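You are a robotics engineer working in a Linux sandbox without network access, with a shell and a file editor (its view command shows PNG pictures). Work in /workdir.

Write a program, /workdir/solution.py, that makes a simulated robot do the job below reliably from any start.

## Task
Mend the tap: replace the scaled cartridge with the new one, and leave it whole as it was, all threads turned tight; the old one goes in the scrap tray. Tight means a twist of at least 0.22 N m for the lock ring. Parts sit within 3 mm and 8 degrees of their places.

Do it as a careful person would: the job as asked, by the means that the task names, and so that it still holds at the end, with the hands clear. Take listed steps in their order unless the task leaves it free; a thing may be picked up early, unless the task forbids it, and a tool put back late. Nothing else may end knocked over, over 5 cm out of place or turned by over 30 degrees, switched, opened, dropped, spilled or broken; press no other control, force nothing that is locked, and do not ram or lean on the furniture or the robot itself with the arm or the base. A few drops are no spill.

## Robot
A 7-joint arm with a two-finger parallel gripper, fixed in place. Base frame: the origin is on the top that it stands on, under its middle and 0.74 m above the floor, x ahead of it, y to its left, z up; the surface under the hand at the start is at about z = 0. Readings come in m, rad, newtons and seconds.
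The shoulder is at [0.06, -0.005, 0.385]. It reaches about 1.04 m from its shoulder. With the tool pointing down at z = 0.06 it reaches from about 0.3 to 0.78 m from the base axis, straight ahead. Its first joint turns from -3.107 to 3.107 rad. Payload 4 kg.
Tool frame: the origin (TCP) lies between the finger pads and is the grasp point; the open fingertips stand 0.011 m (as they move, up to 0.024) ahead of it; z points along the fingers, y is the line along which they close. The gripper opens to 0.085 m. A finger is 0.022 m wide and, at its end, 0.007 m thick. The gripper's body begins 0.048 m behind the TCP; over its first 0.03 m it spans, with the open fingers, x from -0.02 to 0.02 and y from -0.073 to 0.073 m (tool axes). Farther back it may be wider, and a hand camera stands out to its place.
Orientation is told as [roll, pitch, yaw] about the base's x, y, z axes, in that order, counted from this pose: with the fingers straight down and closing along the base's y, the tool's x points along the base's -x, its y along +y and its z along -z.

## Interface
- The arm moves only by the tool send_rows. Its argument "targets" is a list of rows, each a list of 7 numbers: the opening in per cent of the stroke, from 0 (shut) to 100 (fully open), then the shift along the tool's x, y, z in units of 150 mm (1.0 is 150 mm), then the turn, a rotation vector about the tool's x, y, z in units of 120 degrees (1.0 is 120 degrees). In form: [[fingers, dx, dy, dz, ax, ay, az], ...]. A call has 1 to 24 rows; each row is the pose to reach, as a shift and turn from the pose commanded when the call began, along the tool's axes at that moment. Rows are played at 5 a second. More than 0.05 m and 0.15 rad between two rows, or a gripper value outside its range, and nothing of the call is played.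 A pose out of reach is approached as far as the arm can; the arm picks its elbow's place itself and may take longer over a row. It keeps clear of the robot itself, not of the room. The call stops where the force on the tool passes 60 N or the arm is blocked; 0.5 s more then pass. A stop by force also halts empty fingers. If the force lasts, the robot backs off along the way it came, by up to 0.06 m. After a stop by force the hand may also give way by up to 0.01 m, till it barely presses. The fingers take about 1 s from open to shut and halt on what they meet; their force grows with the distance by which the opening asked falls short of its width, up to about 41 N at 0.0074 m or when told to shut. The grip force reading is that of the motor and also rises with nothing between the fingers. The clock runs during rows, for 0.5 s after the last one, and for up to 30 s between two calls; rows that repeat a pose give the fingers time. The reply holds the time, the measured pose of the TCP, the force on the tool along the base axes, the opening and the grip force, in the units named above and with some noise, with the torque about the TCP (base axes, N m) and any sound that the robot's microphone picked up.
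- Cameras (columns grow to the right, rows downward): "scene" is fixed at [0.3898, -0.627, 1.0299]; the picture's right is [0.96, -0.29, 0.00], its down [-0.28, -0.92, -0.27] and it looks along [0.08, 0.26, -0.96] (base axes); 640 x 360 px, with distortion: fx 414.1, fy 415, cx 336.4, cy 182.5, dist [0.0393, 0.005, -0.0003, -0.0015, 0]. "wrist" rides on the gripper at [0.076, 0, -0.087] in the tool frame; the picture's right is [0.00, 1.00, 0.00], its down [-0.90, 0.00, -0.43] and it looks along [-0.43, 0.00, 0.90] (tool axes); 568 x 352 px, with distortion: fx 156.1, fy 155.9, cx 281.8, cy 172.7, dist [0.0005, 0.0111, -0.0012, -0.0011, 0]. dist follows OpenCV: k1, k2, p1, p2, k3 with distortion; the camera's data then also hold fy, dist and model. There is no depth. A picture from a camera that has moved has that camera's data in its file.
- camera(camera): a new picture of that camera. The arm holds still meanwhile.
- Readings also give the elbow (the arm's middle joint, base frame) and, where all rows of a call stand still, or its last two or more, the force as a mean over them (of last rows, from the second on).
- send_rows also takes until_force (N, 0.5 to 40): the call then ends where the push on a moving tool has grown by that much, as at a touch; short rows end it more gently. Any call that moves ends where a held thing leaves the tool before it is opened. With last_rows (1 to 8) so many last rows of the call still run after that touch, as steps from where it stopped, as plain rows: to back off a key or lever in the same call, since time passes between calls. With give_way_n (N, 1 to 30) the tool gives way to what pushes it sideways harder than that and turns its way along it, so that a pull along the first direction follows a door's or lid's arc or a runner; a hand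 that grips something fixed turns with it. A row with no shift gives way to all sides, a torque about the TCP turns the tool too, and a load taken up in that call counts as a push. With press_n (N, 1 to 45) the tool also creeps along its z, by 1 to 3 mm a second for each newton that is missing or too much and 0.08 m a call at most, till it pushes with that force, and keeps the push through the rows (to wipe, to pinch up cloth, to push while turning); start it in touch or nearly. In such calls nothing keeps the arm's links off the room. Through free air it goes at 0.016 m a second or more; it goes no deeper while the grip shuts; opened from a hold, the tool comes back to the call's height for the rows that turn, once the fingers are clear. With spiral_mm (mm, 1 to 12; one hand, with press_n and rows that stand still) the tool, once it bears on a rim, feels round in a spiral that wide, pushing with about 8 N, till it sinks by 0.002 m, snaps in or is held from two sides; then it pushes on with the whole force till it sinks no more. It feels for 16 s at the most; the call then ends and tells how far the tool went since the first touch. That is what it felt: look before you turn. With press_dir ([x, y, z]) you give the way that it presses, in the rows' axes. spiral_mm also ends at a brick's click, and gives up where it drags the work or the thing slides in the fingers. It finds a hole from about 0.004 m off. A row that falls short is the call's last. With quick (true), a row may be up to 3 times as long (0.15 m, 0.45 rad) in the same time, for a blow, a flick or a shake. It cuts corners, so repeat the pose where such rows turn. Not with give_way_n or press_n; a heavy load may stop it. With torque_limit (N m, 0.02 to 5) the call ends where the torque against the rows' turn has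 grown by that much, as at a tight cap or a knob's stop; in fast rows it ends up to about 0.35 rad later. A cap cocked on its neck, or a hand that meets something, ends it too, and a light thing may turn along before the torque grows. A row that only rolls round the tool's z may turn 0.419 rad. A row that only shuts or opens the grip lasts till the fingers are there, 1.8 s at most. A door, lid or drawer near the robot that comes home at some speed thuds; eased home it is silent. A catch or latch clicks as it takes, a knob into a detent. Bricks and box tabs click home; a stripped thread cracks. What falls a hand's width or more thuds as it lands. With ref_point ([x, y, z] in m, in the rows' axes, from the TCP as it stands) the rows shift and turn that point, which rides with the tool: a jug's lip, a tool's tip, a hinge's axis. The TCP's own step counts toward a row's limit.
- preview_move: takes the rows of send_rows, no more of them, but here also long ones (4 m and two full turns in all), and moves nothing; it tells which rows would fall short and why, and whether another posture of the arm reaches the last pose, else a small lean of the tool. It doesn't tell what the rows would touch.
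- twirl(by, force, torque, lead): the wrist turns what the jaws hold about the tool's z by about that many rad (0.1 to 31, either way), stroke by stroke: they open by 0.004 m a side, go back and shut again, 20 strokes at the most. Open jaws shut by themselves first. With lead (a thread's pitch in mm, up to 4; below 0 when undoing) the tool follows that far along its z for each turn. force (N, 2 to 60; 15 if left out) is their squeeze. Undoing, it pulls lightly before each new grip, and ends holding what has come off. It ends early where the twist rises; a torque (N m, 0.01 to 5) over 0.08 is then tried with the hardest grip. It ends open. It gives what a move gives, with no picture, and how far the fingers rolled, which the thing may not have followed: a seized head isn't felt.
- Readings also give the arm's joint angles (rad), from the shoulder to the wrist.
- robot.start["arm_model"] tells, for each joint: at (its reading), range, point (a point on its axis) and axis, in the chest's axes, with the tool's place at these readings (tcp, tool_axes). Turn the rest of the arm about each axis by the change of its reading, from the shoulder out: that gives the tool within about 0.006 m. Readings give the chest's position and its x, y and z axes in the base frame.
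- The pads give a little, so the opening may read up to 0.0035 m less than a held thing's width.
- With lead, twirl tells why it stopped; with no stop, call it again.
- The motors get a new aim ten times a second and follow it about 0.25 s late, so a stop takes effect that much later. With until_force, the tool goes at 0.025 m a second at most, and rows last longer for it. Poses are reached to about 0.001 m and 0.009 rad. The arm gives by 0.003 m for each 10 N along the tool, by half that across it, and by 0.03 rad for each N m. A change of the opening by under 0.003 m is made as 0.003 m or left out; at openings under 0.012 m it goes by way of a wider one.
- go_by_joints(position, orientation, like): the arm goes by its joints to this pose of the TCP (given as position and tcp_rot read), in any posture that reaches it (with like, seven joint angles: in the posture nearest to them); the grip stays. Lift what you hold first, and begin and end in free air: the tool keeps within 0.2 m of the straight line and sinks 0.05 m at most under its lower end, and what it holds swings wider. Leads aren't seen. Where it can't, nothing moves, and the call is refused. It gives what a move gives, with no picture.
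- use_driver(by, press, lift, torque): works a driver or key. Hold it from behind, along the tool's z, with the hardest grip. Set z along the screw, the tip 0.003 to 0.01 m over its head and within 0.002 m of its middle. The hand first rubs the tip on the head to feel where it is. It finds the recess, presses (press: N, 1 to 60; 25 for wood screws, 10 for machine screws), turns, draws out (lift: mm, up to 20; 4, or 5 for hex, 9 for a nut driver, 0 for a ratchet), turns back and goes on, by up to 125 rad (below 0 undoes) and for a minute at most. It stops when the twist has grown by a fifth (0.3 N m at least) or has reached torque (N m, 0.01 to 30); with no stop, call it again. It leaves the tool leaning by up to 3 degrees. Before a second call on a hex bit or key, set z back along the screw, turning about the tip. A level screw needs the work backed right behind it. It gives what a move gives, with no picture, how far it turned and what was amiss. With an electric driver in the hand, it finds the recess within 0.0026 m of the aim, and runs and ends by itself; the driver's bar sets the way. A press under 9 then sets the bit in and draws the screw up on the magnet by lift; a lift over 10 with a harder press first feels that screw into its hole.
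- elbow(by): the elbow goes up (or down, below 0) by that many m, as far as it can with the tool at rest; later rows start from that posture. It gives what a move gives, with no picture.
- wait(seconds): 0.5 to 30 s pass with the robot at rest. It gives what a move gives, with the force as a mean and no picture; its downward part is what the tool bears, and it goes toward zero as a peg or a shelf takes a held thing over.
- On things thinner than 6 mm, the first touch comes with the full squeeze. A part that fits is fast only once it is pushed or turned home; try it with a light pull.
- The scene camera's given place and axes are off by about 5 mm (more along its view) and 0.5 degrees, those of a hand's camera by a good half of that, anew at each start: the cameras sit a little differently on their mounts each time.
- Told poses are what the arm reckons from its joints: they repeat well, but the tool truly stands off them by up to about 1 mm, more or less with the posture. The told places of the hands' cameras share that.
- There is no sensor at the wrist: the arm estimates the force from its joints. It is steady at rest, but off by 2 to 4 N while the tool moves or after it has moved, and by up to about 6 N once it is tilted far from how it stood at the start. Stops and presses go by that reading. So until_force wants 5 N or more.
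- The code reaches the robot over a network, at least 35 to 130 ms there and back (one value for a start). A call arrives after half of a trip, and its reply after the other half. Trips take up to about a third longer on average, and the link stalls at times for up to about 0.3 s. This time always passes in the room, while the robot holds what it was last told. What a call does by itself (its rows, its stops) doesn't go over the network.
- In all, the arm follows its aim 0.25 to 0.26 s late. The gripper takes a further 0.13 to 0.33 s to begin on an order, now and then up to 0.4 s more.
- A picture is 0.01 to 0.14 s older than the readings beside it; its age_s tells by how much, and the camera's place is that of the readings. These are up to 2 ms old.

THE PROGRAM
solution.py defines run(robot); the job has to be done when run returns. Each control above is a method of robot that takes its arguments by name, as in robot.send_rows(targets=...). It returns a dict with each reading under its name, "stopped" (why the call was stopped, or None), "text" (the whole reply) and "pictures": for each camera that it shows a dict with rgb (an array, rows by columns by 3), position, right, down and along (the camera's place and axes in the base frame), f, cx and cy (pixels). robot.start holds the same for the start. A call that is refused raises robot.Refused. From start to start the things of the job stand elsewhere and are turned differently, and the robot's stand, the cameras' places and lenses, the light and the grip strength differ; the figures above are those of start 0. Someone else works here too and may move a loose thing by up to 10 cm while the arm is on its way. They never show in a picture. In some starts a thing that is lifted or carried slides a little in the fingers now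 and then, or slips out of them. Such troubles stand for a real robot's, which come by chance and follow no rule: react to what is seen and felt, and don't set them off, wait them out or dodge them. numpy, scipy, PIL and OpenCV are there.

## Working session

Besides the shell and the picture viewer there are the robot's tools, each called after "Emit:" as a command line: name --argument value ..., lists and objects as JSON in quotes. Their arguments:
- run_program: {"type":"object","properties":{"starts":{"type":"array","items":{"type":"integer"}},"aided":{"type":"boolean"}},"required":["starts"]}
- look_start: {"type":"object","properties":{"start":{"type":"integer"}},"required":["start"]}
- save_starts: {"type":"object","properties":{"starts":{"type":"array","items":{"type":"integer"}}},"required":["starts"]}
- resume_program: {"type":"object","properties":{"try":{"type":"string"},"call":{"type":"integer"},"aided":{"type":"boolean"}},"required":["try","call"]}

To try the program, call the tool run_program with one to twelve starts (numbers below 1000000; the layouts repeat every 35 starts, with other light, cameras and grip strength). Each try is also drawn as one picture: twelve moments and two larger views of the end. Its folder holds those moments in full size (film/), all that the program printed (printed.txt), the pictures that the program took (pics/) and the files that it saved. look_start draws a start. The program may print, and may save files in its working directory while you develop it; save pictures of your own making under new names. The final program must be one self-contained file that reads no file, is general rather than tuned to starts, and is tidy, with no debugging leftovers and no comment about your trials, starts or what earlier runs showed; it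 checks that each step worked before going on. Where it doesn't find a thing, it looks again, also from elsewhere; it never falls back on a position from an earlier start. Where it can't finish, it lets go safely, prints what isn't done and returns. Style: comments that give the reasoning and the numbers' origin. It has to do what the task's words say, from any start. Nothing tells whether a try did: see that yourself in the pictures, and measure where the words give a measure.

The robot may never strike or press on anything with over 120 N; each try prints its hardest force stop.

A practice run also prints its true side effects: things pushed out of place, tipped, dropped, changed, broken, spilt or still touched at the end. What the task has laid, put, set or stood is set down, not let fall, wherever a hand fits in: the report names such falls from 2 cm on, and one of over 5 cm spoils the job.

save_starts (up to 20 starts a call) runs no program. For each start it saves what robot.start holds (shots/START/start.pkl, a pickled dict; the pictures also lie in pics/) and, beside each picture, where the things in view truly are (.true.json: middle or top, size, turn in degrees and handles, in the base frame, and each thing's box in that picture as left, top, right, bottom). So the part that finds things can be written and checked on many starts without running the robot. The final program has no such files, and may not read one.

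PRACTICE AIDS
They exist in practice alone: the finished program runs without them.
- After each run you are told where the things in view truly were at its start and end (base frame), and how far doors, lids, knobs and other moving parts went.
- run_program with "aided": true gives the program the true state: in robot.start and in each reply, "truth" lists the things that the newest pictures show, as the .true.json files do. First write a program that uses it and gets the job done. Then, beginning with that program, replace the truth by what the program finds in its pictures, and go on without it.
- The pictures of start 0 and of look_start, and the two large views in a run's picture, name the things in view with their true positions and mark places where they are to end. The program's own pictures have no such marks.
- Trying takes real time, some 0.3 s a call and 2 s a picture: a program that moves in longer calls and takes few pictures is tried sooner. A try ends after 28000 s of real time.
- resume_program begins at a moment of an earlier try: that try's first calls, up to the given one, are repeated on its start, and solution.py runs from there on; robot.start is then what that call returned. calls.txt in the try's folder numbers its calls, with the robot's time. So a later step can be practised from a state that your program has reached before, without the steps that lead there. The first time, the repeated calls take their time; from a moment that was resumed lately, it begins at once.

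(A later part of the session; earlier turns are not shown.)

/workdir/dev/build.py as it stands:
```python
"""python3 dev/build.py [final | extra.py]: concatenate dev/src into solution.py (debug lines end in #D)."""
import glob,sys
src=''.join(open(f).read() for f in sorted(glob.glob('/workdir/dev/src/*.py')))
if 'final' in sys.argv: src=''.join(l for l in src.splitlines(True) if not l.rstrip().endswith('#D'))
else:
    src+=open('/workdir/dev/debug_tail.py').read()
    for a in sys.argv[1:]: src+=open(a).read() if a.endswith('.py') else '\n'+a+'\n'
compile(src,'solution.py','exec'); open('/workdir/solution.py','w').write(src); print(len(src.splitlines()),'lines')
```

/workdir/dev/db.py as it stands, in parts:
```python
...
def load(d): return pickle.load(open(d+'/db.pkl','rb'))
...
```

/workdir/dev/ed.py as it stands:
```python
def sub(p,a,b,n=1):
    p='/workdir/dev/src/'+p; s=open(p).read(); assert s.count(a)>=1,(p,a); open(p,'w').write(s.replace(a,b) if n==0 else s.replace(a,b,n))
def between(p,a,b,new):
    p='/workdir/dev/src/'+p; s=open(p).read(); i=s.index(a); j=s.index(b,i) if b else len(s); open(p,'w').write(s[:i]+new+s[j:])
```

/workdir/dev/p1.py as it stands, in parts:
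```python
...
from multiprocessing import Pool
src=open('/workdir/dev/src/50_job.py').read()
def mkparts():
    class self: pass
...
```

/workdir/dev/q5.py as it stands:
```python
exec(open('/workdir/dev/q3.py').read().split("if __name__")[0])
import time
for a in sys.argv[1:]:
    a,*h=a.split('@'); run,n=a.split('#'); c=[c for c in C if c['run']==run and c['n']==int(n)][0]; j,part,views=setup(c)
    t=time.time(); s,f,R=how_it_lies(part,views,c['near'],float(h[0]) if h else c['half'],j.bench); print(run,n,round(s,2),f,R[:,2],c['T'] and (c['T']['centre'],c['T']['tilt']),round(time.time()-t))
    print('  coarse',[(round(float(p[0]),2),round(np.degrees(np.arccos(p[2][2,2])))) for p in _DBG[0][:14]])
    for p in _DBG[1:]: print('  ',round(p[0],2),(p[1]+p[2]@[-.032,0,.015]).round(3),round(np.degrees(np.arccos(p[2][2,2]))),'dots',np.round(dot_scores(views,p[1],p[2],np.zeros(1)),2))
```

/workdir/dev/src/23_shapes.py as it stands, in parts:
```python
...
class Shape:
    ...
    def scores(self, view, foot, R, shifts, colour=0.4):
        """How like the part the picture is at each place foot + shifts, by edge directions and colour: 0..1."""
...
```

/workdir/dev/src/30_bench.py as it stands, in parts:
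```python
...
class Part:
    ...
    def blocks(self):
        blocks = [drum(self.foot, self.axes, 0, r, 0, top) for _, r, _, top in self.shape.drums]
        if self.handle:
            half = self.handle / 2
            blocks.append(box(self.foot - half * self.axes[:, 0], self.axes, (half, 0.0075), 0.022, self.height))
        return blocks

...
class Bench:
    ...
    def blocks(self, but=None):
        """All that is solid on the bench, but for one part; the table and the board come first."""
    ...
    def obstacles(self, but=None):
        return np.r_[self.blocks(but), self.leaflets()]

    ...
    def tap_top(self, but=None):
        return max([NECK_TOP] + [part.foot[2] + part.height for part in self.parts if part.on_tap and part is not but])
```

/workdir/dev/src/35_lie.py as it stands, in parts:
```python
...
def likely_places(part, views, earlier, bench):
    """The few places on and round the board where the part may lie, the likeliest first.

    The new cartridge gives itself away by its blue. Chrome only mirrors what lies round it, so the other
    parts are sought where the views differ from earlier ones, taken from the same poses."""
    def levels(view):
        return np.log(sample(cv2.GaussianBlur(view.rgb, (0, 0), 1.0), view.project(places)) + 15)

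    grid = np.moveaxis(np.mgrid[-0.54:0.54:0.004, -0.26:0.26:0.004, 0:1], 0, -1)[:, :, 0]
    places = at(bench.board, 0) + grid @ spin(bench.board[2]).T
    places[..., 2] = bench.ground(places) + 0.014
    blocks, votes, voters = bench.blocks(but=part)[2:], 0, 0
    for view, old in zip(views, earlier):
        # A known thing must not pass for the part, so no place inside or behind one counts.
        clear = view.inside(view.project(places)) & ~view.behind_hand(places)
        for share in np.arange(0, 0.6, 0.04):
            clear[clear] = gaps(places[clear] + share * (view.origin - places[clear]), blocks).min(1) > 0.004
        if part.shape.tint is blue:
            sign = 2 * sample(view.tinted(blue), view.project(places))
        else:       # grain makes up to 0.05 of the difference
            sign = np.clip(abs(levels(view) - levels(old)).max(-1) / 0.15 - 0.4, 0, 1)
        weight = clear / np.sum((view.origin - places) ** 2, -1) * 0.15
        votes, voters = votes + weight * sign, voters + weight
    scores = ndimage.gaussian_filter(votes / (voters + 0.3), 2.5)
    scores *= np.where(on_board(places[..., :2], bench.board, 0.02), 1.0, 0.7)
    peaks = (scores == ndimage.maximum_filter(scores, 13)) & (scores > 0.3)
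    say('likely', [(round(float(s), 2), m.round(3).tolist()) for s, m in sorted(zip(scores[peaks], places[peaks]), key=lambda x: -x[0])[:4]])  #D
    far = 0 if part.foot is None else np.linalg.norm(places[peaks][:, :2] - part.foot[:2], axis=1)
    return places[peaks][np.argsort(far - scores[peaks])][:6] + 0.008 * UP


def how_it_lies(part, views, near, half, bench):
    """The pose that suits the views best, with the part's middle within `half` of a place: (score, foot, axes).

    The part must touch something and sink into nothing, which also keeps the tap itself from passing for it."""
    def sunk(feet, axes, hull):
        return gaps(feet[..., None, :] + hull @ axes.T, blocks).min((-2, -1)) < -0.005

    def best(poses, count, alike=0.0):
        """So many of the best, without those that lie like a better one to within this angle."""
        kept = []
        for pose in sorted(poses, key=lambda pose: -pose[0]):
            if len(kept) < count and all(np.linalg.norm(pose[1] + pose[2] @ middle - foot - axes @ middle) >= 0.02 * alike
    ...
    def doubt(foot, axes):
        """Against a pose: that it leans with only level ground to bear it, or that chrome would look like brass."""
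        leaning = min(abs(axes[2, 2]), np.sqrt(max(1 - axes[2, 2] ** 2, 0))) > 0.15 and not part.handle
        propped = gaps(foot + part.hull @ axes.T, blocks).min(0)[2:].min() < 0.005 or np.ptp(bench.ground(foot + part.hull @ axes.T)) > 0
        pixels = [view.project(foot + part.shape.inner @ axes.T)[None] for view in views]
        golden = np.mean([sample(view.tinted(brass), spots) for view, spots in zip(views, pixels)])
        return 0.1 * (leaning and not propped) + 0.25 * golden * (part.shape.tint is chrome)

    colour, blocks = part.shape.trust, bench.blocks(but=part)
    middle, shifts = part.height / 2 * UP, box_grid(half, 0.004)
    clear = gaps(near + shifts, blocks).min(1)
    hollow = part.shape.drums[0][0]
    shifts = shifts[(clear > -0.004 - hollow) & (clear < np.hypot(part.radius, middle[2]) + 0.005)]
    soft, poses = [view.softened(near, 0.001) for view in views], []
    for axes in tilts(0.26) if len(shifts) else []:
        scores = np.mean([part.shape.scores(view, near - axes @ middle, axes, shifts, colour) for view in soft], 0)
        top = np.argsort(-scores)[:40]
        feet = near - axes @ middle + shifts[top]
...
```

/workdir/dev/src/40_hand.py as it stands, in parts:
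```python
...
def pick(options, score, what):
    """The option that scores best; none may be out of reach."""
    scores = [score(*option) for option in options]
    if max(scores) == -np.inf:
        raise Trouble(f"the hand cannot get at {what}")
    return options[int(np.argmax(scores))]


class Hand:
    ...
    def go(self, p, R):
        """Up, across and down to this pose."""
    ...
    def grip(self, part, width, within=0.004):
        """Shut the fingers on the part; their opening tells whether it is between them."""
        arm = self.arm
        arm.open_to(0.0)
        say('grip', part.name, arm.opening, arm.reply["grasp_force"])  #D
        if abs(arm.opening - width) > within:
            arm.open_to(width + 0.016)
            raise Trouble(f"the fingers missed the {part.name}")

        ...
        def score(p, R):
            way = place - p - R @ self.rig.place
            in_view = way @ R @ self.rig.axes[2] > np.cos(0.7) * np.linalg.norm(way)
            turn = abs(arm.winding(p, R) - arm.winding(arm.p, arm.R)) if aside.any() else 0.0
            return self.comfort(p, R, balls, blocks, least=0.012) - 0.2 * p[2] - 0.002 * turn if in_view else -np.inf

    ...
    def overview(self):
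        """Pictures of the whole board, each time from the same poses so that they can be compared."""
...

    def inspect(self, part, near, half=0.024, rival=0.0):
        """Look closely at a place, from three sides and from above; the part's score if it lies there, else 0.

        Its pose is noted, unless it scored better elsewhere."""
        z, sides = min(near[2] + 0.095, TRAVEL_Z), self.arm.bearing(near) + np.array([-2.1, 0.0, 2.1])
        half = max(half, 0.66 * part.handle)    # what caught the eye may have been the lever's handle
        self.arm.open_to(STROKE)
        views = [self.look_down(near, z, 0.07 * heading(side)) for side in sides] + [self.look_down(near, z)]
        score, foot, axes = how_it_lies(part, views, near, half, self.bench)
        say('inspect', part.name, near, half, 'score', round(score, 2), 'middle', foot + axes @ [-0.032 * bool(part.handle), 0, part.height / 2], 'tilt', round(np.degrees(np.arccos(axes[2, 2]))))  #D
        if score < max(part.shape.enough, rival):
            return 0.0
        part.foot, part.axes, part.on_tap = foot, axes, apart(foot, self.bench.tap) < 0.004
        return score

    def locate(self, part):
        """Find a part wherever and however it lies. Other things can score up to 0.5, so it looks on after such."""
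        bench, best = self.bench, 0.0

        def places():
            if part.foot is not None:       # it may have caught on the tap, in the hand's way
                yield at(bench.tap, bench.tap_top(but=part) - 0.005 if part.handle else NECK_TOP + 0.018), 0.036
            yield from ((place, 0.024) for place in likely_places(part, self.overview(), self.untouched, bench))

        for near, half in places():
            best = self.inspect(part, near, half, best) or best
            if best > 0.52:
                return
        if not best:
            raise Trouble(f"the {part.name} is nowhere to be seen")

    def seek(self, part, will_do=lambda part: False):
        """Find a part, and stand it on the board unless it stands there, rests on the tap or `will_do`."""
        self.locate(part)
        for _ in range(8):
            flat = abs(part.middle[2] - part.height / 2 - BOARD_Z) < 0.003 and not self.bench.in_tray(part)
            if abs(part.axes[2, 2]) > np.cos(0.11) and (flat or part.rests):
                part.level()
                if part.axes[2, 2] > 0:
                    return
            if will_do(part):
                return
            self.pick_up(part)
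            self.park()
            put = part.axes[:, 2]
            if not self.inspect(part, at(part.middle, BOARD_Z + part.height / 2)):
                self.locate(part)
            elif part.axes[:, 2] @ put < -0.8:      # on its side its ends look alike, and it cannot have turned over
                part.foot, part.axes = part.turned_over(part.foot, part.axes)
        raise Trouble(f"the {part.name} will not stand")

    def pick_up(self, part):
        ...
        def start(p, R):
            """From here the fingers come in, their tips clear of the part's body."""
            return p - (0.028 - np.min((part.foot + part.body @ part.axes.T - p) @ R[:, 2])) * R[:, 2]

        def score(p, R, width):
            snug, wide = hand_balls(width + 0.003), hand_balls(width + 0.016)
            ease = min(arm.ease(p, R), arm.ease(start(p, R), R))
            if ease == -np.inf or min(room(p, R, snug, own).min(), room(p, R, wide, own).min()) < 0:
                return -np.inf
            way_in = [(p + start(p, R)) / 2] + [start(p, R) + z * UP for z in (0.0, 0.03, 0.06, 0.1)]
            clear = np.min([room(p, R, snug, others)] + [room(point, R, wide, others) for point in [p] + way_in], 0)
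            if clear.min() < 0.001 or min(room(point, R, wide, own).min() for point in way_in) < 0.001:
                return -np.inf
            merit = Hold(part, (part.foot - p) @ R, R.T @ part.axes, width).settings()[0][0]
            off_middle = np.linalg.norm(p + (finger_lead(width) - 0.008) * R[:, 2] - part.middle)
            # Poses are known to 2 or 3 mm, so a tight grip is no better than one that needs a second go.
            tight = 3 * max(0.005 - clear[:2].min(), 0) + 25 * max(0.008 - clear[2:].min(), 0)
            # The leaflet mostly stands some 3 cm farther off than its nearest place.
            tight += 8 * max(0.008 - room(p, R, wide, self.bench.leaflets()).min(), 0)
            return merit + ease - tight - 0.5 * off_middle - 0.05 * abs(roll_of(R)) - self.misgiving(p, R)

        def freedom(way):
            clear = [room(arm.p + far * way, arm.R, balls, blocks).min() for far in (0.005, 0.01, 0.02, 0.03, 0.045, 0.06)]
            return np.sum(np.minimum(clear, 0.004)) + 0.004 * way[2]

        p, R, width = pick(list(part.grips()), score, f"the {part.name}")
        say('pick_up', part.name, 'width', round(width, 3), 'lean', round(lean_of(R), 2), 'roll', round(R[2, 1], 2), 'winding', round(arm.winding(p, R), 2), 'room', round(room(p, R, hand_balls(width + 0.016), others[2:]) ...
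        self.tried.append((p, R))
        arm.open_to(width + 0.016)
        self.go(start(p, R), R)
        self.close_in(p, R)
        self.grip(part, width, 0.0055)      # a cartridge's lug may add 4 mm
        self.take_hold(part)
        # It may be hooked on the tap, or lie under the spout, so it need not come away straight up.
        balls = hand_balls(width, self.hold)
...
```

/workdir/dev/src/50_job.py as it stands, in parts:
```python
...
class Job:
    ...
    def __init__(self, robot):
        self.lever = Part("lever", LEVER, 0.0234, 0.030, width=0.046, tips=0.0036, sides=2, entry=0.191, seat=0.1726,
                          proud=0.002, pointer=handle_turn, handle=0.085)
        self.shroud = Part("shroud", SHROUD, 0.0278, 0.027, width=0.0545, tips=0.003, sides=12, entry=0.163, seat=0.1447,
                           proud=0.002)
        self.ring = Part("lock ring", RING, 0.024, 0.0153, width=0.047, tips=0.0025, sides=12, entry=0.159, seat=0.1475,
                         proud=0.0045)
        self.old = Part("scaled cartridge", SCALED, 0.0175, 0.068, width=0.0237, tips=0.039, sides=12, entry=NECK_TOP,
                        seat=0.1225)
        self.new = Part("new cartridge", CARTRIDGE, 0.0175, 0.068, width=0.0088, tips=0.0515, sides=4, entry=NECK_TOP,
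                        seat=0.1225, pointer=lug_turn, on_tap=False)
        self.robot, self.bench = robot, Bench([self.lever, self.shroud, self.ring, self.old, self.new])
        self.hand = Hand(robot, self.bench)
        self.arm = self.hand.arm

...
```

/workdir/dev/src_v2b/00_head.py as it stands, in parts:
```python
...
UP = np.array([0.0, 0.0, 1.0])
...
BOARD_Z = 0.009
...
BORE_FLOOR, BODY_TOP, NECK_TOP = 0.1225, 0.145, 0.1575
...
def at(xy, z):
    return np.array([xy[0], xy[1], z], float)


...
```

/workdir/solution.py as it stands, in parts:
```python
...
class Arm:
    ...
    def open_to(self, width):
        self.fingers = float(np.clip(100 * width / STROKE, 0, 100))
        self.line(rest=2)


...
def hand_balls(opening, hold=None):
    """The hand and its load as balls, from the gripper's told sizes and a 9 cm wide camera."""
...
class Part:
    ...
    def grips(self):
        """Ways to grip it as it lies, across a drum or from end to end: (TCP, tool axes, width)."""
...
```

View /workdir/pics/z.png

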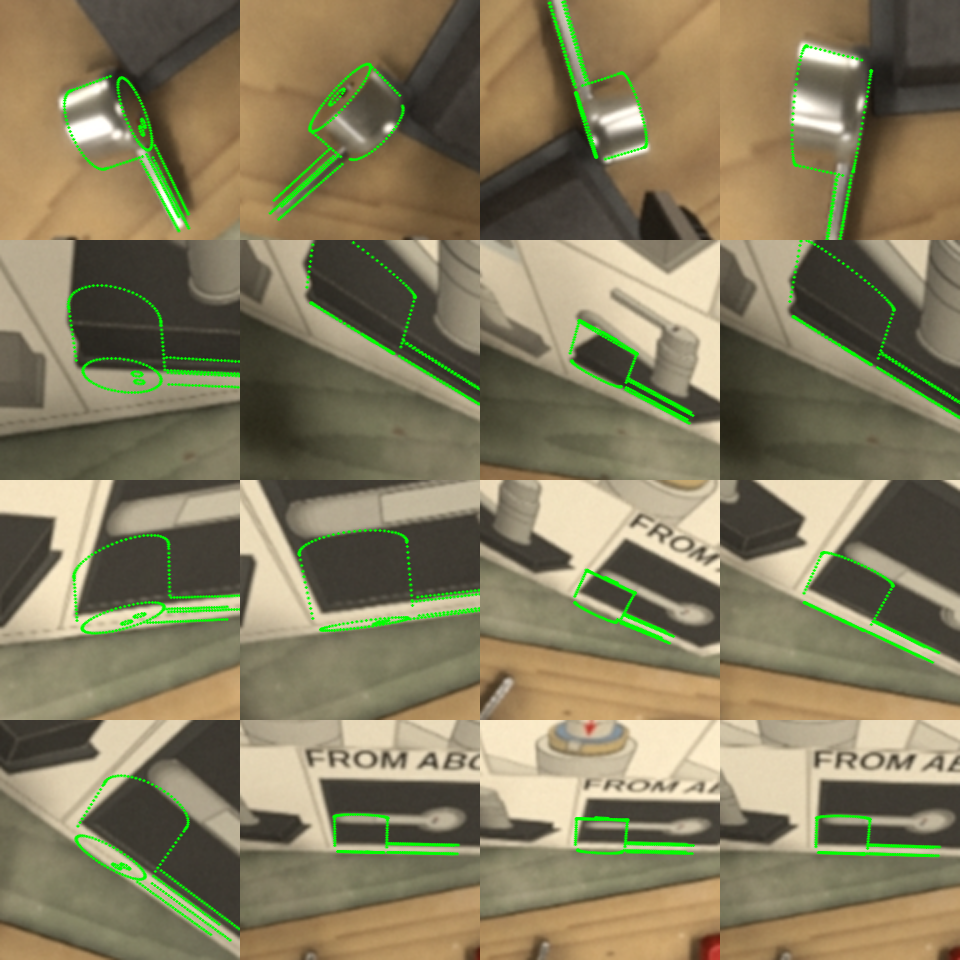

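```bash
cd /workdir && export OMP_NUM_THREADS=1 && python3 - <<'E'
exec(open('/workdir/dev/ed.py').read())
sub('35_lie.py',"blocks, votes, voters = bench.blocks(but=part)[2:], 0, 0","blocks, votes, voters = bench.obstacles(but=part)[2:], 0, 0")
sub('35_lie.py','''    colour, blocks = part.shape.trust, bench.blocks(but=part)
''','''    colour, blocks = part.shape.trust, bench.obstacles(but=part)
''')
sub('35_lie.py',"which also keeps the tap itself from passing for it.","so neither the tap nor the leaflet's drawings pass for it.")
E
python3 dev/q5.py 037_start326#33 037_start326#33@0.024 037_start326#37 037_start326#45 037_start326#67 | grep -v coarse
```

```text
037_start326 33 0.46 [ 0.343 -0.288  0.031] [-0.905  0.425  0.005] ([0.34, -0.256, 0.027], 88) 24
   0.44 [ 0.344 -0.252  0.032] 99 dots [-0.05]
   0.26 [ 0.336 -0.279  0.049] 99 dots [0.]
   0.27 [ 0.339 -0.272  0.045] 94 dots [0.]
   0.37 [ 0.326 -0.281  0.062] 79 dots [0.18]
   0.44 [ 0.343 -0.252  0.029] 94 dots [-0.06]
   0.46 [ 0.343 -0.253  0.025] 90 dots [0.03]
   0.37 [ 0.329 -0.28   0.067] 90 dots [0.04]
   0.33 [ 0.328 -0.282  0.031] 90 dots [0.15]
   0.3 [ 0.318 -0.308  0.045] 79 dots [0.07]
   0.33 [ 0.328 -0.282  0.031] 90 dots [0.16]
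037_start326 33 0.46 [ 0.343 -0.288  0.031] [-0.905  0.425  0.005] ([0.34, -0.256, 0.027], 88) 16
   0.44 [ 0.344 -0.252  0.032] 99 dots [-0.05]
   0.26 [ 0.336 -0.279  0.049] 99 dots [0.]
   0.27 [ 0.339 -0.272  0.045] 94 dots [0.]
   0.37 [ 0.326 -0.281  0.062] 79 dots [0.18]
   0.44 [ 0.343 -0.252  0.029] 94 dots [-0.06]
   0.46 [ 0.343 -0.253  0.025] 90 dots [0.03]
   0.37 [ 0.329 -0.28   0.067] 90 dots [0.04]
   0.33 [ 0.328 -0.282  0.031] 90 dots [0.15]
   0.3 [ 0.318 -0.308  0.045] 79 dots [0.07]
   0.33 [ 0.328 -0.282  0.031] 90 dots [0.16]
037_start326 37 0.42 [ 0.336 -0.132  0.037] [ 0.021 -0.964  0.266] ([0.34, -0.256, 0.027], 88) 15
   0.41 [ 0.353 -0.149  0.03 ] 75 dots [0.]
   0.42 [ 0.365 -0.149  0.027] 75 dots [0.]
   0.3 [ 0.347 -0.136  0.068] 108 dots [0.]
   0.4 [ 0.365 -0.149  0.026] 72 dots [0.01]
   0.28 [ 0.351 -0.135  0.071] 109 dots [0.]
   0.31 [ 0.379 -0.147  0.052] 106 dots [0.]
   0.39 [ 0.365 -0.148  0.031] 75 dots [-0.01]
   0.36 [ 0.348 -0.146  0.04 ] 73 dots [-0.]
   0.29 [ 0.348 -0.136  0.068] 108 dots [0.]
   0.32 [ 0.352 -0.135  0.071] 108 dots [0.]
037_start326 45 0.43 [ 0.425 -0.13   0.032] [ 0.018 -0.951  0.308] ([0.34, -0.256, 0.027], 88) 16
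   0.43 [ 0.454 -0.148  0.023] 72 dots [-0.]
   0.4 [ 0.458 -0.145  0.037] 108 dots [0.]
   0.43 [ 0.454 -0.148  0.023] 72 dots [-0.]
   0.41 [ 0.387 -0.149  0.027] 72 dots [-0.]
   0.35 [ 0.408 -0.14   0.049] 109 dots [0.]
   0.42 [ 0.41  -0.152  0.014] 74 dots [0.09]
   0.38 [ 0.451 -0.144  0.042] 108 dots [0.]
   0.4 [ 0.462 -0.145  0.037] 109 dots [0.]
   0.42 [ 0.454 -0.148  0.024] 73 dots [-0.]
037_start326 67 0.36 [ 0.437 -0.106  0.066] [ 0.049 -0.989  0.139] ([0.34, -0.256, 0.027], 88) 13
   0.36 [ 0.407 -0.121  0.079] 82 dots [0.]
   0.28 [ 0.438 -0.117  0.102] 96 dots [0.]
   0.33 [ 0.467 -0.121  0.087] 117 dots [0.]
   0.27 [ 0.439 -0.118  0.101] 94 dots [0.]
```

```bash
cd /workdir && export OMP_NUM_THREADS=1 && python3 - <<'E'
exec(open('/workdir/dev/ed.py').read())
sub('35_lie.py','''    """The few places on and round the board where the part may lie, the likeliest first.
''','''    """The few places on and round the board where the part may lie, the likeliest first, each with its sign (0..1).
''')
sub('35_lie.py','''    return places[peaks][np.argsort(far - scores[peaks])][:6] + 0.008 * UP
''','''    return [(places[peaks][i] + 0.008 * UP, min(scores[peaks][i], 1)) for i in np.argsort(far - scores[peaks])[:6]]
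''')
sub('40_hand.py','''    def inspect(self, part, near, half=0.024, rival=0.0):
        """Look closely at a place, from three sides and from above; the part's score if it lies there, else 0.

        Its pose is noted, unless it scored better elsewhere."""
''','''    def inspect(self, part, near, half, least):
        """Look closely at a place, from three sides and from above. If the part scores at `least` so much there,
        note its pose and give the score, else 0."""
''')
sub('40_hand.py',"        if score < max(part.shape.enough, rival):\n","        if score < least:\n")
between('40_hand.py','''        def places():''','''            if best > 0.52''','''        def places():
            if part.foot is not None:       # it may have caught on the tap, in the hand's way
                yield at(bench.tap, bench.tap_top(but=part) - 0.005 if part.handle else NECK_TOP + 0.018), 0.036, 0.0
            yield from ((place, 0.024, sign) for place, sign in likely_places(part, self.overview(), self.untouched, bench))

        for near, half, sign in places():   # a sign of over 0.5 is seldom chance, so a poorer likeness will do
            best = self.inspect(part, near, half, max(part.shape.enough - 0.15 * max(sign - 0.5, 0), best)) or best
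''')
sub('40_hand.py',"at(part.middle, BOARD_Z + part.height / 2)):","at(part.middle, BOARD_Z + part.height / 2), 0.024, part.shape.enough - 0.04):")
E
python3 - <<'E'
import glob,re,numpy as np
# sign of true and false likely places
t,f=[],[]
for fn in sorted(glob.glob('/workdir/runs/03[4-7]*/log.txt')):
    L=[l.rstrip() for l in open(fn)]; tr={}
    for i,l in enumerate(L):
        w=l.split()
        if len(w)>3 and w[2]=='truth': tr[l[l.index('truth')+6:l.index('[')].strip()]=np.array([float(x) for x in re.findall(r'-?\d+\.?\d*',l[l.index('['):])[:3]])
        if len(w)>3 and w[2]=='likely':
            nx=[x for x in L[i:] if ' inspect ' in x][:1]
            if not nx: continue
            p=nx[0].split()[3]
            if p=='new': continue
            T=tr.get({'lever':'tap lever','shroud':'dome shroud','lock':'lock ring','scaled':'scaled cartridge'}[p])
            if T is None: continue
            for s,m in eval(l[l.index('['):]): (t if np.hypot(*(T-m)[:2])<.06 else f).append(s)
print(np.percentile(t,[0,10,25,50,75]),len(t),np.percentile(f,[50,75,90,97,100]),len(f))
E
```

```text
[0.68   0.805  0.8575 0.9    0.92  ] 76 [0.55 0.66 0.82 0.9  0.92] 221
```

```bash
cd /workdir && export OMP_NUM_THREADS=1 && python3 - <<'E'
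exec(open('/workdir/dev/ed.py').read())
between('40_hand.py','''        for near, half, sign in places():''','''            if best > 0.52''','''        for near, half, sign in places():   # a part gives a sign of about 0.9, and then a poorer likeness will do
            best = self.inspect(part, near, half, max(part.shape.enough - 0.2 * max(sign - 0.7, 0), best)) or best
''')
E
python3 dev/build.py "DROPS=2" "RATE={'lev':.4,'shr':.4,'loc':.3,'sca':.3,'new':.4}" "SALT=8" "EARLY=.7"
```

```text
2109 lines
```

Emit:
run_program --starts '[324,331,332,333,334,335,336,337,338,339]' --aided true

```text
start 324: the program ran to its end; ended at 1098 s after 661 calls; force stops 0; side effects: none; picture: runs/038_start324/film.png
truly, at the start (base frame, m): mixer tap middle [0.665, -0.154, 0.083], turned 134.0 degrees; cartridge middle [0.512, -0.012, 0.043], turned 143.0 degrees; dome shroud middle [0.644, -0.132, 0.158], turned 134.0 degrees; tap lever middle [0.666, -0.156, 0.188], turned 134.0 degrees; scrap tray top [0.383, 0.134, 0.013], turned 132.0 degrees; scrap tray middle [0.383, 0.134, 0.023], turned 132.0 degrees
truly, at the end (base frame, m): mixer tap middle [0.665, -0.154, 0.083], turned 134.0 degrees; dome shroud middle [0.644, -0.132, 0.158], turned 134.0 degrees; tap lever middle [0.667, -0.155, 0.188], turned 135.0 degrees; scaled cartridge middle [0.378, 0.139, 0.047], turned 179.0 degrees; scrap tray top [0.383, 0.135, 0.013], turned 132.0 degrees; mixer tap kit board middle [0.613, -0.088, 0.005], turned 132.0 degrees; mixer tap leaflet middle [0.375, -0.29, 0.133], turned 142.0 degrees
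take the lever off: the lever slipped out of the fingers
take the lever off: the lever slipped out of the fingers
The tap is mended, and the scaled cartridge stands in the tray.

start 331: the program ran to its end; ended at 1003 s after 598 calls; force stops 0; side effects: none; picture: runs/038_start331/film.png
truly, at the start (base frame, m): mixer tap middle [0.033, -0.507, 0.083], turned -59.0 degrees; cartridge middle [0.169, -0.616, 0.043], turned -142.0 degrees; dome shroud middle [0.048, -0.533, 0.158], turned -59.0 degrees; tap lever middle [0.032, -0.505, 0.188], turned -59.0 degrees; scrap tray top [0.266, -0.681, 0.013], turned -43.0 degrees; mixer tap leaflet middle [0.269, -0.267, 0.133], turned -34.0 degrees
truly, at the end (base frame, m): mixer tap middle [0.033, -0.508, 0.083], turned -59.0 degrees; dome shroud middle [0.048, -0.533, 0.158], turned -59.0 degrees; tap lever middle [0.031, -0.506, 0.188], turned -59.0 degrees; scaled cartridge middle [0.269, -0.681, 0.047], turned -45.0 degrees; scrap tray top [0.266, -0.681, 0.013], turned -43.0 degrees; mixer tap kit board middle [0.02, -0.475, 0.005], turned -43.0 degrees; scrap tray middle [0.266, -0.681, 0.023], turned -43.0 degrees; mixer tap leaflet middle [0.269, -0.267, 0.133], turned -34.0 degrees
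take the lock ring off: the lock ring slipped out of the fingers
take the lock ring off: the lock ring slipped out of the fingers
The tap is mended, and the scaled cartridge stands in the tray.

start 332: the program ran to its end; ended at 1237 s after 736 calls; force stops 0; side effects: none; picture: runs/038_start332/film.png
truly, at the start (base frame, m): mixer tap middle [0.335, -0.391, 0.083], turned 10.0 degrees; cartridge middle [0.603, -0.482, 0.043], turned 84.0 degrees; dome shroud middle [0.365, -0.386, 0.158], turned 10.0 degrees; tap lever middle [0.333, -0.392, 0.188], turned 10.0 degrees; scrap tray top [0.736, -0.361, 0.013], turned 1.0 degrees; mixer tap kit board middle [0.416, -0.387, 0.005], turned 1.0 degrees
truly, at the end (base frame, m): mixer tap middle [0.335, -0.391, 0.083], turned 10.0 degrees; dome shroud middle [0.365, -0.386, 0.158], turned 10.0 degrees; tap lever middle [0.333, -0.392, 0.188], turned 11.0 degrees; scaled cartridge middle [0.736, -0.363, 0.047], turned 29.0 degrees; scrap tray top [0.736, -0.361, 0.013], turned 1.0 degrees; mixer tap kit board middle [0.416, -0.387, 0.005], turned 1.0 degrees; mixer tap leaflet middle [0.443, -0.053, 0.133], turned 10.0 degrees
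take the lever off: the lever slipped out of the fingers
take the lever off: the lever slipped out of the fingers
take the lever off: it found no way there; nothing moved
The tap is mended, and the scaled cartridge stands in the tray.

start 333: the program ran to its end; ended at 982 s after 569 calls; force stops 0; side effects: none; picture: runs/038_start333/film.png
truly, at the start (base frame, m): mixer tap middle [0.248, -0.302, 0.083], turned 20.0 degrees; cartridge middle [0.447, -0.382, 0.043], turned -102.0 degrees; dome shroud middle [0.276, -0.292, 0.158], turned 20.0 degrees; tap lever middle [0.246, -0.303, 0.188], turned 20.0 degrees; scrap tray top [0.497, -0.263, 0.013], turned 92.0 degrees; mixer tap leaflet middle [0.412, 0.018, 0.133], turned -3.0 degrees; scrap tray middle [0.497, -0.263, 0.023], turned 92.0 degrees
truly, at the end (base frame, m): mixer tap middle [0.248, -0.303, 0.083], turned 20.0 degrees; dome shroud middle [0.276, -0.292, 0.158], turned 20.0 degrees; tap lever middle [0.246, -0.303, 0.188], turned 19.0 degrees; scaled cartridge middle [0.496, -0.265, 0.047], turned 30.0 degrees; scrap tray top [0.497, -0.263, 0.013], turned 92.0 degrees; mixer tap kit board middle [0.302, -0.314, 0.005], turned 0.0 degrees; scrap tray middle [0.497, -0.263, 0.023], turned 92.0 degrees; mixer tap leaflet middle [0.412, 0.018, 0.133], turned -3.0 degrees
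put the scaled cartridge in the tray: the scaled cartridge slipped out of the fingers
put the scaled cartridge in the tray: the scaled cartridge slipped out of the fingers
The tap is mended, and the scaled cartridge stands in the tray.

start 334: the program ran to its end; ended at 1162 s after 658 calls; force stops 0; side effects: mixer dome on the floor; picture: runs/038_start334/film.png
truly, at the start (base frame, m): mixer tap middle [0.241, -0.319, 0.083], turned -9.0 degrees; cartridge middle [0.465, -0.33, 0.043], turned -54.0 degrees; dome shroud middle [0.27, -0.323, 0.158], turned -9.0 degrees; tap lever middle [0.239, -0.318, 0.188], turned -9.0 degrees; scrap tray top [0.657, -0.312, 0.013], turned -1.0 degrees; mixer tap leaflet middle [0.393, -0.005, 0.133], turned -1.0 degrees
truly, at the end (base frame, m): mixer tap middle [0.241, -0.319, 0.083], turned -9.0 degrees; cartridge middle [0.465, -0.33, 0.043], turned -54.0 degrees; lock ring middle [0.27, -0.323, 0.155], turned -9.0 degrees; tap lever middle [-0.003, -0.336, 0.024], turned -91.0 degrees; scaled cartridge middle [0.27, -0.325, 0.157], turned -9.0 degrees; scrap tray top [0.657, -0.312, 0.013], turned -1.0 degrees; mixer tap kit board middle [0.336, -0.324, 0.005], turned -1.0 degrees
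take the shroud off: the shroud slipped out of the fingers
take the shroud off: the shroud is nowhere to be seen
take the shroud off: the shroud is nowhere to be seen
take the shroud off: the shroud is nowhere to be seen
take the shroud off: the shroud is nowhere to be seen
take the shroud off: the shroud is nowhere to be seen
take the shroud off: the shroud is nowhere to be seen
take the shroud off: the shroud is nowhere to be seen
Not done: take the shroud off; take the lock ring off; put the scaled cartridge in the tray; put the new cartridge in; screw the lock ring tight; snap the shroud on; snap the lever on.

start 335: the program ran to its end; ended at 1244 s after 731 calls; force stops 0; side effects: none; picture: runs/038_start335/film.png
truly, at the start (base frame, m): mixer tap middle [0.053, -0.474, 0.083], turned -55.0 degrees; cartridge middle [0.176, -0.629, 0.043], turned -129.0 degrees; dome shroud middle [0.071, -0.499, 0.158], turned -55.0 degrees; tap lever middle [0.052, -0.473, 0.188], turned -55.0 degrees; scrap tray top [0.29, -0.724, 0.013], turned -46.0 degrees; mixer tap leaflet middle [0.309, -0.267, 0.133], turned -28.0 degrees
truly, at the end (base frame, m): mixer tap middle [0.054, -0.475, 0.083], turned -55.0 degrees; dome shroud middle [0.071, -0.499, 0.158], turned -55.0 degrees; tap lever middle [0.052, -0.473, 0.188], turned -54.0 degrees; scaled cartridge middle [0.294, -0.725, 0.047], turned -45.0 degrees; scrap tray top [0.29, -0.724, 0.013], turned -46.0 degrees; mixer tap kit board middle [0.053, -0.508, 0.005], turned -46.0 degrees; mixer tap leaflet middle [0.309, -0.267, 0.133], turned -28.0 degrees; scrap tray middle [0.29, -0.724, 0.023], turned -46.0 degrees
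take the lever off: the lever slipped out of the fingers
take the lever off: the hand cannot get at the lever
take the lever off: the hand cannot get at the lever
put the new cartridge in: the new cartridge slipped out of the fingers
The tap is mended, and the scaled cartridge stands in the tray.

start 336: the program ran to its end; ended at 1321 s after 773 calls; force stops 0; side effects: none; picture: runs/038_start336/film.png
truly, at the start (base frame, m): mixer tap middle [0.386, 0.295, 0.083], turned 89.0 degrees; cartridge middle [0.393, 0.467, 0.043], turned -60.0 degrees; dome shroud middle [0.387, 0.325, 0.158], turned 89.0 degrees; tap lever middle [0.386, 0.292, 0.188], turned 89.0 degrees; scrap tray top [0.356, 0.685, 0.013], turned 91.0 degrees; mixer tap leaflet middle [0.048, 0.473, 0.133], turned 93.0 degrees
truly, at the end (base frame, m): mixer tap middle [0.386, 0.295, 0.083], turned 89.0 degrees; cartridge middle [0.393, 0.467, 0.043], turned -60.0 degrees; lock ring middle [0.387, 0.325, 0.155], turned 89.0 degrees; dome shroud middle [0.164, 0.4, 0.025], turned 119.0 degrees; tap lever middle [0.385, 0.045, 0.024], turned 1.0 degrees; scaled cartridge middle [0.388, 0.325, 0.157], turned 89.0 degrees; scrap tray top [0.356, 0.685, 0.013], turned 91.0 degrees; wax tin middle [0.27, -0.235, 0.01], turned 90.0 degrees
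take the shroud off: the shroud slipped out of the fingers
take the shroud off: the shroud slipped out of the fingers
take the shroud off: the shroud is nowhere to be seen
take the shroud off: the shroud is nowhere to be seen
take the shroud off: the shroud is nowhere to be seen
take the shroud off: the shroud is nowhere to be seen
take the shroud off: the shroud is nowhere to be seen
take the shroud off: the shroud is nowhere to be seen
Not done: take the shroud off; take the lock ring off; put the scaled cartridge in the tray; put the new cartridge in; screw the lock ring tight; snap the shroud on; snap the lever on.

start 337: the program ran to its end; ended at 895 s after 579 calls; force stops 0; side effects: none; picture: runs/038_start337/film.png
truly, at the start (base frame, m): mixer tap middle [0.015, -0.539, 0.083], turned -42.0 degrees; cartridge middle [0.139, -0.678, 0.043], turned 84.0 degrees; dome shroud middle [0.037, -0.559, 0.158], turned -42.0 degrees; tap lever middle [0.013, -0.537, 0.188], turned -42.0 degrees; scrap tray top [0.261, -0.7, 0.013], turned -53.0 degrees; mixer tap leaflet middle [0.362, -0.362, 0.133], turned -39.0 degrees
truly, at the end (base frame, m): mixer tap middle [0.015, -0.539, 0.083], turned -42.0 degrees; dome shroud middle [0.037, -0.559, 0.158], turned -43.0 degrees; tap lever middle [0.014, -0.537, 0.188], turned -43.0 degrees; scaled cartridge middle [0.264, -0.705, 0.047], turned -15.0 degrees; scrap tray top [0.261, -0.7, 0.013], turned -53.0 degrees; mixer tap kit board middle [0.061, -0.528, 0.005], turned -46.0 degrees; scrap tray middle [0.261, -0.7, 0.023], turned -53.0 degrees; mixer tap leaflet middle [0.362, -0.362, 0.133], turned -39.0 degrees
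take the shroud off: the shroud slipped out of the fingers
put the new cartridge in: the new cartridge slipped out of the fingers
The tap is mended, and the scaled cartridge stands in the tray.

start 338: the program ran to its end; ended at 933 s after 578 calls; force stops 0; side effects: none; picture: runs/038_start338/film.png
truly, at the start (base frame, m): mixer tap middle [0.626, -0.139, 0.083], turned 129.0 degrees; cartridge middle [0.688, 0.01, 0.043], turned -160.0 degrees; dome shroud middle [0.607, -0.116, 0.158], turned 129.0 degrees; tap lever middle [0.627, -0.141, 0.188], turned 129.0 degrees; scrap tray top [0.364, 0.129, 0.013], turned 136.0 degrees; scrap tray middle [0.364, 0.129, 0.023], turned 136.0 degrees
truly, at the end (base frame, m): mixer tap middle [0.626, -0.139, 0.083], turned 129.0 degrees; dome shroud middle [0.607, -0.116, 0.158], turned 137.0 degrees; tap lever middle [0.628, -0.141, 0.188], turned 130.0 degrees; scaled cartridge middle [0.361, 0.129, 0.047], turned -150.0 degrees; scrap tray top [0.364, 0.129, 0.013], turned 136.0 degrees; mixer tap kit board middle [0.608, -0.079, 0.005], turned 136.0 degrees; mixer tap leaflet middle [0.409, -0.305, 0.133], turned 139.0 degrees
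take the lever off: the lever slipped out of the fingers
put the scaled cartridge in the tray: the scaled cartridge slipped out of the fingers
The tap is mended, and the scaled cartridge stands in the tray.

start 339: the program ran to its end; ended at 1003 s after 672 calls; force stops 0; side effects: none; picture: runs/038_start339/film.png
truly, at the start (base frame, m): mixer tap middle [0.084, -0.55, 0.083], turned -53.0 degrees; cartridge middle [0.232, -0.661, 0.043], turned -76.0 degrees; dome shroud middle [0.102, -0.574, 0.158], turned -53.0 degrees; tap lever middle [0.083, -0.548, 0.188], turned -53.0 degrees; scrap tray top [0.202, -0.839, 0.013], turned 111.0 degrees; mixer tap leaflet middle [0.31, -0.42, 0.133], turned -45.0 degrees; mixer tap kit board middle [0.071, -0.573, 0.005], turned -45.0 degrees
truly, at the end (base frame, m): mixer tap middle [0.084, -0.55, 0.083], turned -53.0 degrees; dome shroud middle [0.102, -0.574, 0.158], turned 180.0 degrees; tap lever middle [0.083, -0.548, 0.188], turned -53.0 degrees; scaled cartridge middle [0.199, -0.839, 0.047], turned -44.0 degrees; scrap tray top [0.202, -0.839, 0.013], turned 111.0 degrees; mixer tap kit board middle [0.071, -0.573, 0.005], turned -45.0 degrees; mixer tap leaflet middle [0.31, -0.42, 0.133], turned -45.0 degrees; scrap tray middle [0.202, -0.839, 0.023], turned 111.0 degrees
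take the shroud off: the shroud slipped out of the fingers
screw the lock ring tight: the lock ring slipped out of the fingers
The tap is mended, and the scaled cartridge stands in the tray.
```

```bash
cd /workdir && for s in 334 336; do W=130 python3 dev/sum3.py runs/038_start$s | head -14; done; W=130 python3 dev/sum3.py runs/038_start335 | head -18; grep -B8 -A3 "no way" runs/038_start332/log.txt | cut -c1-160
```

```text
== 334
155 #22 INJECT shroud 0.14 [0.358, -0.378, 0.211] 0.0
159 #22 !heard: thud
159 #22 <the shroud slipped>
181 #26 insp shroud s0.36 t178 | true [-4.274, -16.738, -0.712] t90 e17053
231 #36 insp shroud s0.31 t23 | true [-6.429, -19.683, -0.712] t90 e20368
258 #40 insp shroud s0.36 t97 | true [-6.429, -19.683, -0.712] t90 e20464
280 #44 insp shroud s0.37 t103 | true [-6.429, -19.683, -0.712] t90 e20411
304 #48 insp shroud s0.34 t119 | true [-6.429, -19.683, -0.712] t90 e20482
337 #52 insp shroud s0.37 t13 | true [-6.429, -19.683, -0.712] t90 e20364
337 #52 <the shroud is nowhere to be seen>
372 #56 insp shroud s0.36 t177 | true [-6.429, -19.683, -0.712] t90 e20503
422 #66 insp shroud s0.34 t105 | true [-6.429, -19.683, -0.712] t90 e20470
445 #70 insp shroud s0.33 t20 | true [-6.429, -19.683, -0.712] t90 e20372
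== 336
147 #22 INJECT shroud 0.047 [0.386, 0.324, 0.221] 0.0
165 #26 insp shroud s0.6 t6 | true [0.386, 0.325, 0.16] t0 e2
165 #26 pick_up shroud w0.056 l0.08 r0.08 wi0.75 room 0.011
196 #26 park shroud [0.328 0.544 0.039] l-0.0 wi0.49 room 0.05
198 #26 INJECT shroud 0.2 [0.341, 0.510, 0.139] 0.0
217 #30 insp shroud s0.27 t1 | true [0.164, 0.4, 0.025] t146 e265
266 #40 insp shroud s0.4 t101 | true [0.164, 0.4, 0.025] t146 e57
289 #44 insp shroud s0.28 t96 | true [0.164, 0.4, 0.025] t146 e328
319 #48 insp shroud s0.35 t98 | true [0.164, 0.4, 0.025] t146 e309
350 #52 insp shroud s0.36 t86 | true [0.164, 0.4, 0.025] t146 e412
373 #56 insp shroud s0.38 t109 | true [0.164, 0.4, 0.025] t146 e417
373 #56 <the shroud is nowhere to be seen>
400 #60 insp shroud s0.31 t161 | true [0.164, 0.4, 0.025] t146 e259
== 335
112 #19 INJECT lever 0.159 [-0.048, -0.422, 0.183] 0.0
131 #23 insp lever s0.45 t84 | true [-0.023, -0.444, 0.072] t0 e107
194 #33 insp lever s0.73 t1 | true [-0.023, -0.444, 0.072] t0 e2
194 #33 <the hand cannot get at the lever>
229 #37 insp lever s0.44 t86 | true [-0.023, -0.444, 0.072] t0 e109
292 #47 insp lever s0.74 t1 | true [-0.023, -0.444, 0.072] t0 e2
292 #47 <the hand cannot get at the lever>
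329 #51 insp lever s0.43 t84 | true [-0.023, -0.444, 0.072] t0 e108
392 #61 insp lever s0.74 t1 | true [-0.023, -0.444, 0.072] t0 e2
392 #61 pick_up lever w0.047 l0.93 r0.01 wi1.64 room 0.001
432 #61 park lever [-0.233 -0.285 0.041] l0.92 wi-1.57 room 0.05
479 #65 insp lever s0.82 t2 | true [-0.23, -0.308, 0.024] t0 e0
740 #78 INJECT new cart 0.065 [0.177, -0.629, 0.183] 0.0
758 #82 insp new s0.0 t0 | true [0.176, -0.634, 0.043] t0 e239
816 #92 insp new s0.8 t0 | true [0.176, -0.634, 0.043] t0 e2
1244 #120 END cpu 214
371 #49       truth tap lever [0.54, -0.327, 0.024] -96.0 180
379 #52 inspect lever [ 0.5367 -0.3587  0.024 ] 0.056100000000000004 score 0.77 middle [ 0.5387 -0.3263  0.0254] tilt 178
379 #52 pick_up lever width 0.047 lean -0.39 roll 0.0 winding 0.94 room 0.0116
412 #52 grip lever 0.0464 24.1
416 #52    away [0. 0. 1.] True [0.1  1.15 0.03 0.  ]
416 #52 park lever [ 0.0566 -0.4939  0.0392] lean 1.15 winding 1.6 room 0.125
425 #52 leaned [-2.3  1.5 -0.5  1.2 -0.4  1.2  2.4] [-0.2381, -0.2951, 0.4191]
428 #52 stand lever True -0.0
435 #52 PRINT take the lever off: it found no way there; nothing moved
444 #52 swing [-2.4  1.  -0.6  1.2 -0.5  1.5  2.1] [-1.6  0.5 -0.   1.5  0.   1.2  0. ]
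447 #53       truth tap lever [0.075, -0.453, 0.027] -80.0 88
455 #56 inspect lever [ 0.3637 -0.3855  0.1855] 0.056100000000000004 score 0.42 middle [ 0.3237 -0.3974  0.1502] tilt 96
```

```bash
cd /workdir && export OMP_NUM_THREADS=1 && python3 - <<'E'
exec(open('/workdir/dev/ed.py').read())
sub('40_hand.py','''        def score(p, R, width):
            snug, wide = hand_balls(width + 0.003), hand_balls(width + 0.016)
''','''        def score(p, R, width, spare):
            snug, wide = hand_balls(width + 0.003), hand_balls(width + 2 * spare)
''')
sub('40_hand.py','''25 * max(0.008 - clear[2:].min(), 0)
''','''25 * (0.008 - min(clear[2:].min(), spare))
''')
sub('40_hand.py','''        p, R, width = pick(list(part.grips()), score, f"the {part.name}")
''','''        p, R, width, spare = pick([(*grip, spare) for grip in part.grips() for spare in (0.008, 0.004)], score, f"the {part.name}")
''')
sub('40_hand.py',"hand_balls(width + 0.016), others[2:]).min(), 4))","hand_balls(width + 2 * spare), others[2:]).min(), 4), spare)")
sub('40_hand.py','''        arm.open_to(width + 0.016)
        self.go(start(p, R), R)''','''        arm.open_to(width + 2 * spare)
        self.go(start(p, R), R)''')
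E
python3 dev/build.py final; python3 -m pyflakes solution.py 2>&1 | head; awk 'length>125' solution.py | wc -l; awk 'length>120' solution.py | wc -l; grep -n "say\|_DBG\|#D" solution.py | head
```

```text
1968 lines
python3.13: No module named pyflakes
11
20
```

```bash
cd /workdir && python3 - <<'E'
import glob,re,pickle,numpy as np
for d in sorted(glob.glob('/workdir/runs/03[4-8]*')):
    try: L=open(d+'/log.txt').read().splitlines(); 
    except: continue
    if any('shroud slipped' in l for l in L): continue
    T=[[float(x) for x in re.findall(r'-?\d+\.?\d*',l[l.index('['):])] for l in L if 'truth dome shroud' in l]
    F=[l.split()[5] for l in L if 'fetch shroud' in l]
    if not F: continue
    b=np.degrees(pickle.load(open(d+'/db2.pkl','rb'))['board'][2])
    P=[t for t in T if t[2]<.03]
    print(d[-7:],'twist',F,'parked-board mod45',[round((t[3]-b+22.5)%45-22.5) for t in P][:3],'end-start',T[-1][3]-T[0][3],end=' | ')
E
```

```text
tart216 twist ['-180.0'] parked-board mod45 [-15] end-start 0.0 | tart220 twist ['119.99999999999997'] parked-board mod45 [16] end-start 0.0 | tart223 twist ['119.99999999999997'] parked-board mod45 [-15] end-start 0.0 | tart224 twist ['119.99999999999997'] parked-board mod45 [15] end-start 1.0 | tart226 twist ['-180.0'] parked-board mod45 [-15] end-start 0.0 | tart227 twist ['119.99999999999997'] parked-board mod45 [15] end-start 5.0 | tart228 twist ['90.0'] parked-board mod45 [15] end-start 0.0 | tart229 twist ['119.99999999999997'] parked-board mod45 [15] end-start 0.0 | tart230 twist ['-180.0'] parked-board mod45 [-15, -15] end-start 0.0 | tart233 twist ['29.999999999999993'] parked-board mod45 [15] end-start 4.0 | tart234 twist ['150.00000000000003'] parked-board mod45 [-15] end-start -7.0 | tart236 twist ['150.00000000000003']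 parked-board mod45 [-14] end-start -1.0 | tart303 twist ['59.999999999999986'] parked-board mod45 [15] end-start 0.0 | tart304 twist ['150.00000000000003'] parked-board mod45 [-20] end-start -5.0 | tart305 twist ['119.99999999999997'] parked-board mod45 [-14, -14] end-start 0.0 | tart306 twist ['-180.0'] parked-board mod45 [-16, -16] end-start -1.0 | tart308 twist ['90.0'] parked-board mod45 [-16] end-start 0.0 | tart310 twist ['90.0'] parked-board mod45 [20] end-start 5.0 | tart314 twist ['150.00000000000003'] parked-board mod45 [-16] end-start -1.0 | tart315 twist ['90.0'] parked-board mod45 [15, 15] end-start 1.0 | tart319 twist ['119.99999999999997'] parked-board mod45 [15] end-start 4.0 | tart320 twist ['150.00000000000003'] parked-board mod45 [-15] end-start -1.0 | tart322 twist ['119.99999999999997'] parked-board mod45 [-15] end-start 0.0 | tart325 twist ['90.0'] parked-board mod45 [21] end-start 7.0 | tart328 twist ['119.99999999999997'] parked-board mod45 [-22] end-start -7.0 | tart329 twist ['119.99999999999997'] parked-board mod45 [15] end-start 0.0 | tart324 twist ['29.999999999999993'] parked-board mod45 [15] end-start 0.0 | tart331 twist ['-180.0'] parked-board mod45 [-15] end-start 0.0 | tart332 twist ['90.0'] parked-board mod45 [15] end-start 0.0 | tart333 twist ['90.0'] parked-board mod45 [16] end-start 0.0 | tart335 twist ['-180.0'] parked-board mod45 [-15] end-start 0.0 | tart338 twist ['59.999999999999986'] parked-board mod45 [22, 22, 22] end-start 8.0 | 
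```

```bash
cd /workdir && python3 - <<'E'
exec(open('/workdir/dev/ed.py').read())
sub('50_job.py',"width=0.0545, tips=0.003, sides=12","width=0.0545, tips=0.003, sides=8")
E
python3 dev/build.py final; cat > dev/lint.py <<'E'
import ast,re,collections
s=open('/workdir/solution.py').read(); t=ast.parse(s)
names=collections.Counter(re.findall(r'[A-Za-z_]\w*',re.sub(r'#.*','',s)))
for n in ast.walk(t):
    if isinstance(n,(ast.FunctionDef,ast.ClassDef)) and names[n.name]<2: print('unused def',n.name)
    if isinstance(n,ast.Attribute) and isinstance(n.ctx,ast.Store) and names[n.attr]<2: print('unused attr',n.attr)
    if isinstance(n,ast.Name) and isinstance(n.ctx,ast.Store) and names[n.id]<2: print('unused name',n.id)
    if isinstance(n,ast.FunctionDef):
        st={x.id for x in ast.walk(n) if isinstance(x,ast.Name) and isinstance(x.ctx,ast.Store)}|{a.arg for a in n.args.args}
        ld={x.id for x in ast.walk(n) if isinstance(x,ast.Name) and isinstance(x.ctx,ast.Load)}
        for v in st-ld-{'_','self'}: print('unused local',n.name,v)
    if isinstance(n,(ast.Import,ast.ImportFrom)):
        for a in n.names:
            if names[a.asname or a.name]<2: print('unused import',a.name)
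for i,l in enumerate(s.splitlines(),1):
    if len(l)>120: print(i,len(l),l)
E
python3 dev/lint.py
```

```text
1968 lines
unused def run
unused def on_level
unused local find score
unused local still_there share
unused local regard score
unused local regard share
unused local put_on hand
unused local lower touched
861 129         balls += [(x, side * (inner + 0.004), tip - back, 0.004) for x in (-0.0075, 0, 0.0075) for back in (0.003, 0.013, 0.023)]
1102 122             if len(kept) < count and all(np.linalg.norm(pose[1] + pose[2] @ middle - foot - axes @ middle) >= 0.02 * alike
1116 132         foot, axes, share = shape.fit(views, foot, axes, [0.002] * 3 + [0.06, 0.06, 0.06 if shape.lines else 1e-4], axes, middle[2])
1117 121         return (shape.search(views, foot, axes, np.zeros((1, 3)), colour)[0] + share) / 2 - doubt(foot, axes), foot, axes
1122 137         propped = gaps(foot + part.hull @ axes.T, blocks).min(0)[2:].min() < 0.005 or np.ptp(bench.ground(foot + part.hull @ axes.T)) > 0
1185 123         return 0.12 * sum(np.linalg.norm(p - old_p) < 0.025 and np.trace(R.T @ old_R) > 2.7 for old_p, old_R in self.tried)
1345 124             yield from ((place, 0.024, sign) for place, sign in likely_places(part, self.overview(), self.untouched, bench))
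1401 123             clear = [room(arm.p + far * way, arm.R, balls, blocks).min() for far in (0.005, 0.01, 0.02, 0.03, 0.045, 0.06)]
1404 131         p, R, width, spare = pick([(*grip, spare) for grip in part.grips() for spare in (0.008, 0.004)], score, f"the {part.name}")
1413 127         way = max((spin(towards) @ tipped(slope) @ UP for slope in (0.0, 0.3, 0.7, 1.3) for towards in around(8)), key=freedom)
1423 121         score, foot = part.shape.search([view], at(part.foot, self.bench.ground(part.foot)), R, square_grid(half, pitch))
1498 130         foot, axes, share = part.shape.fit([view], foot, axes, [0.0004, 1e-4, 0.002, 1e-4, 0.03 if part.pointer else 0.005, 1e-4],
1525 130             worth = min(self.comfort(point + 0.002 * UP, R, balls, blocks, 0.05) for point in (p, p - 0.05 * abs(lean) * R[:, 2]))
1527 132                 worth += max(self.comfort(p, attitude(direction(-axis), LEANS[0]), balls[:-len(hold.hull)], blocks[2:], 0.05), -0.2)
1532 126         spots = [bench.spot(along, aside) for along in np.arange(-0.36, 0.37, 0.02) for aside in np.arange(-0.1, 0.11, 0.025)]
1555 124 NUDGES = [(0, 0, 0)] + [(*(size * heading(angle)), turn) for size, turns in ((0.001, (0.05, -0.05)), (0.002, (0.11, -0.11)))
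1693 122         # Against the grey plinth chrome scores only about 0.45, with half of its edges found; a bare tap 0.1 and a third.
1791 128             places = [(at(bench.tray[:2] + shift * inward, TRAY_FLOOR), yaw) for shift in (0, 0.01, 0.02) for yaw in around(24)]
1792 130             foot, yaw = pick(places, lambda foot, yaw: arm.ease(*hand.hold.pose(foot, yaw)) - apart(foot, bench.tray), "the tray")
```

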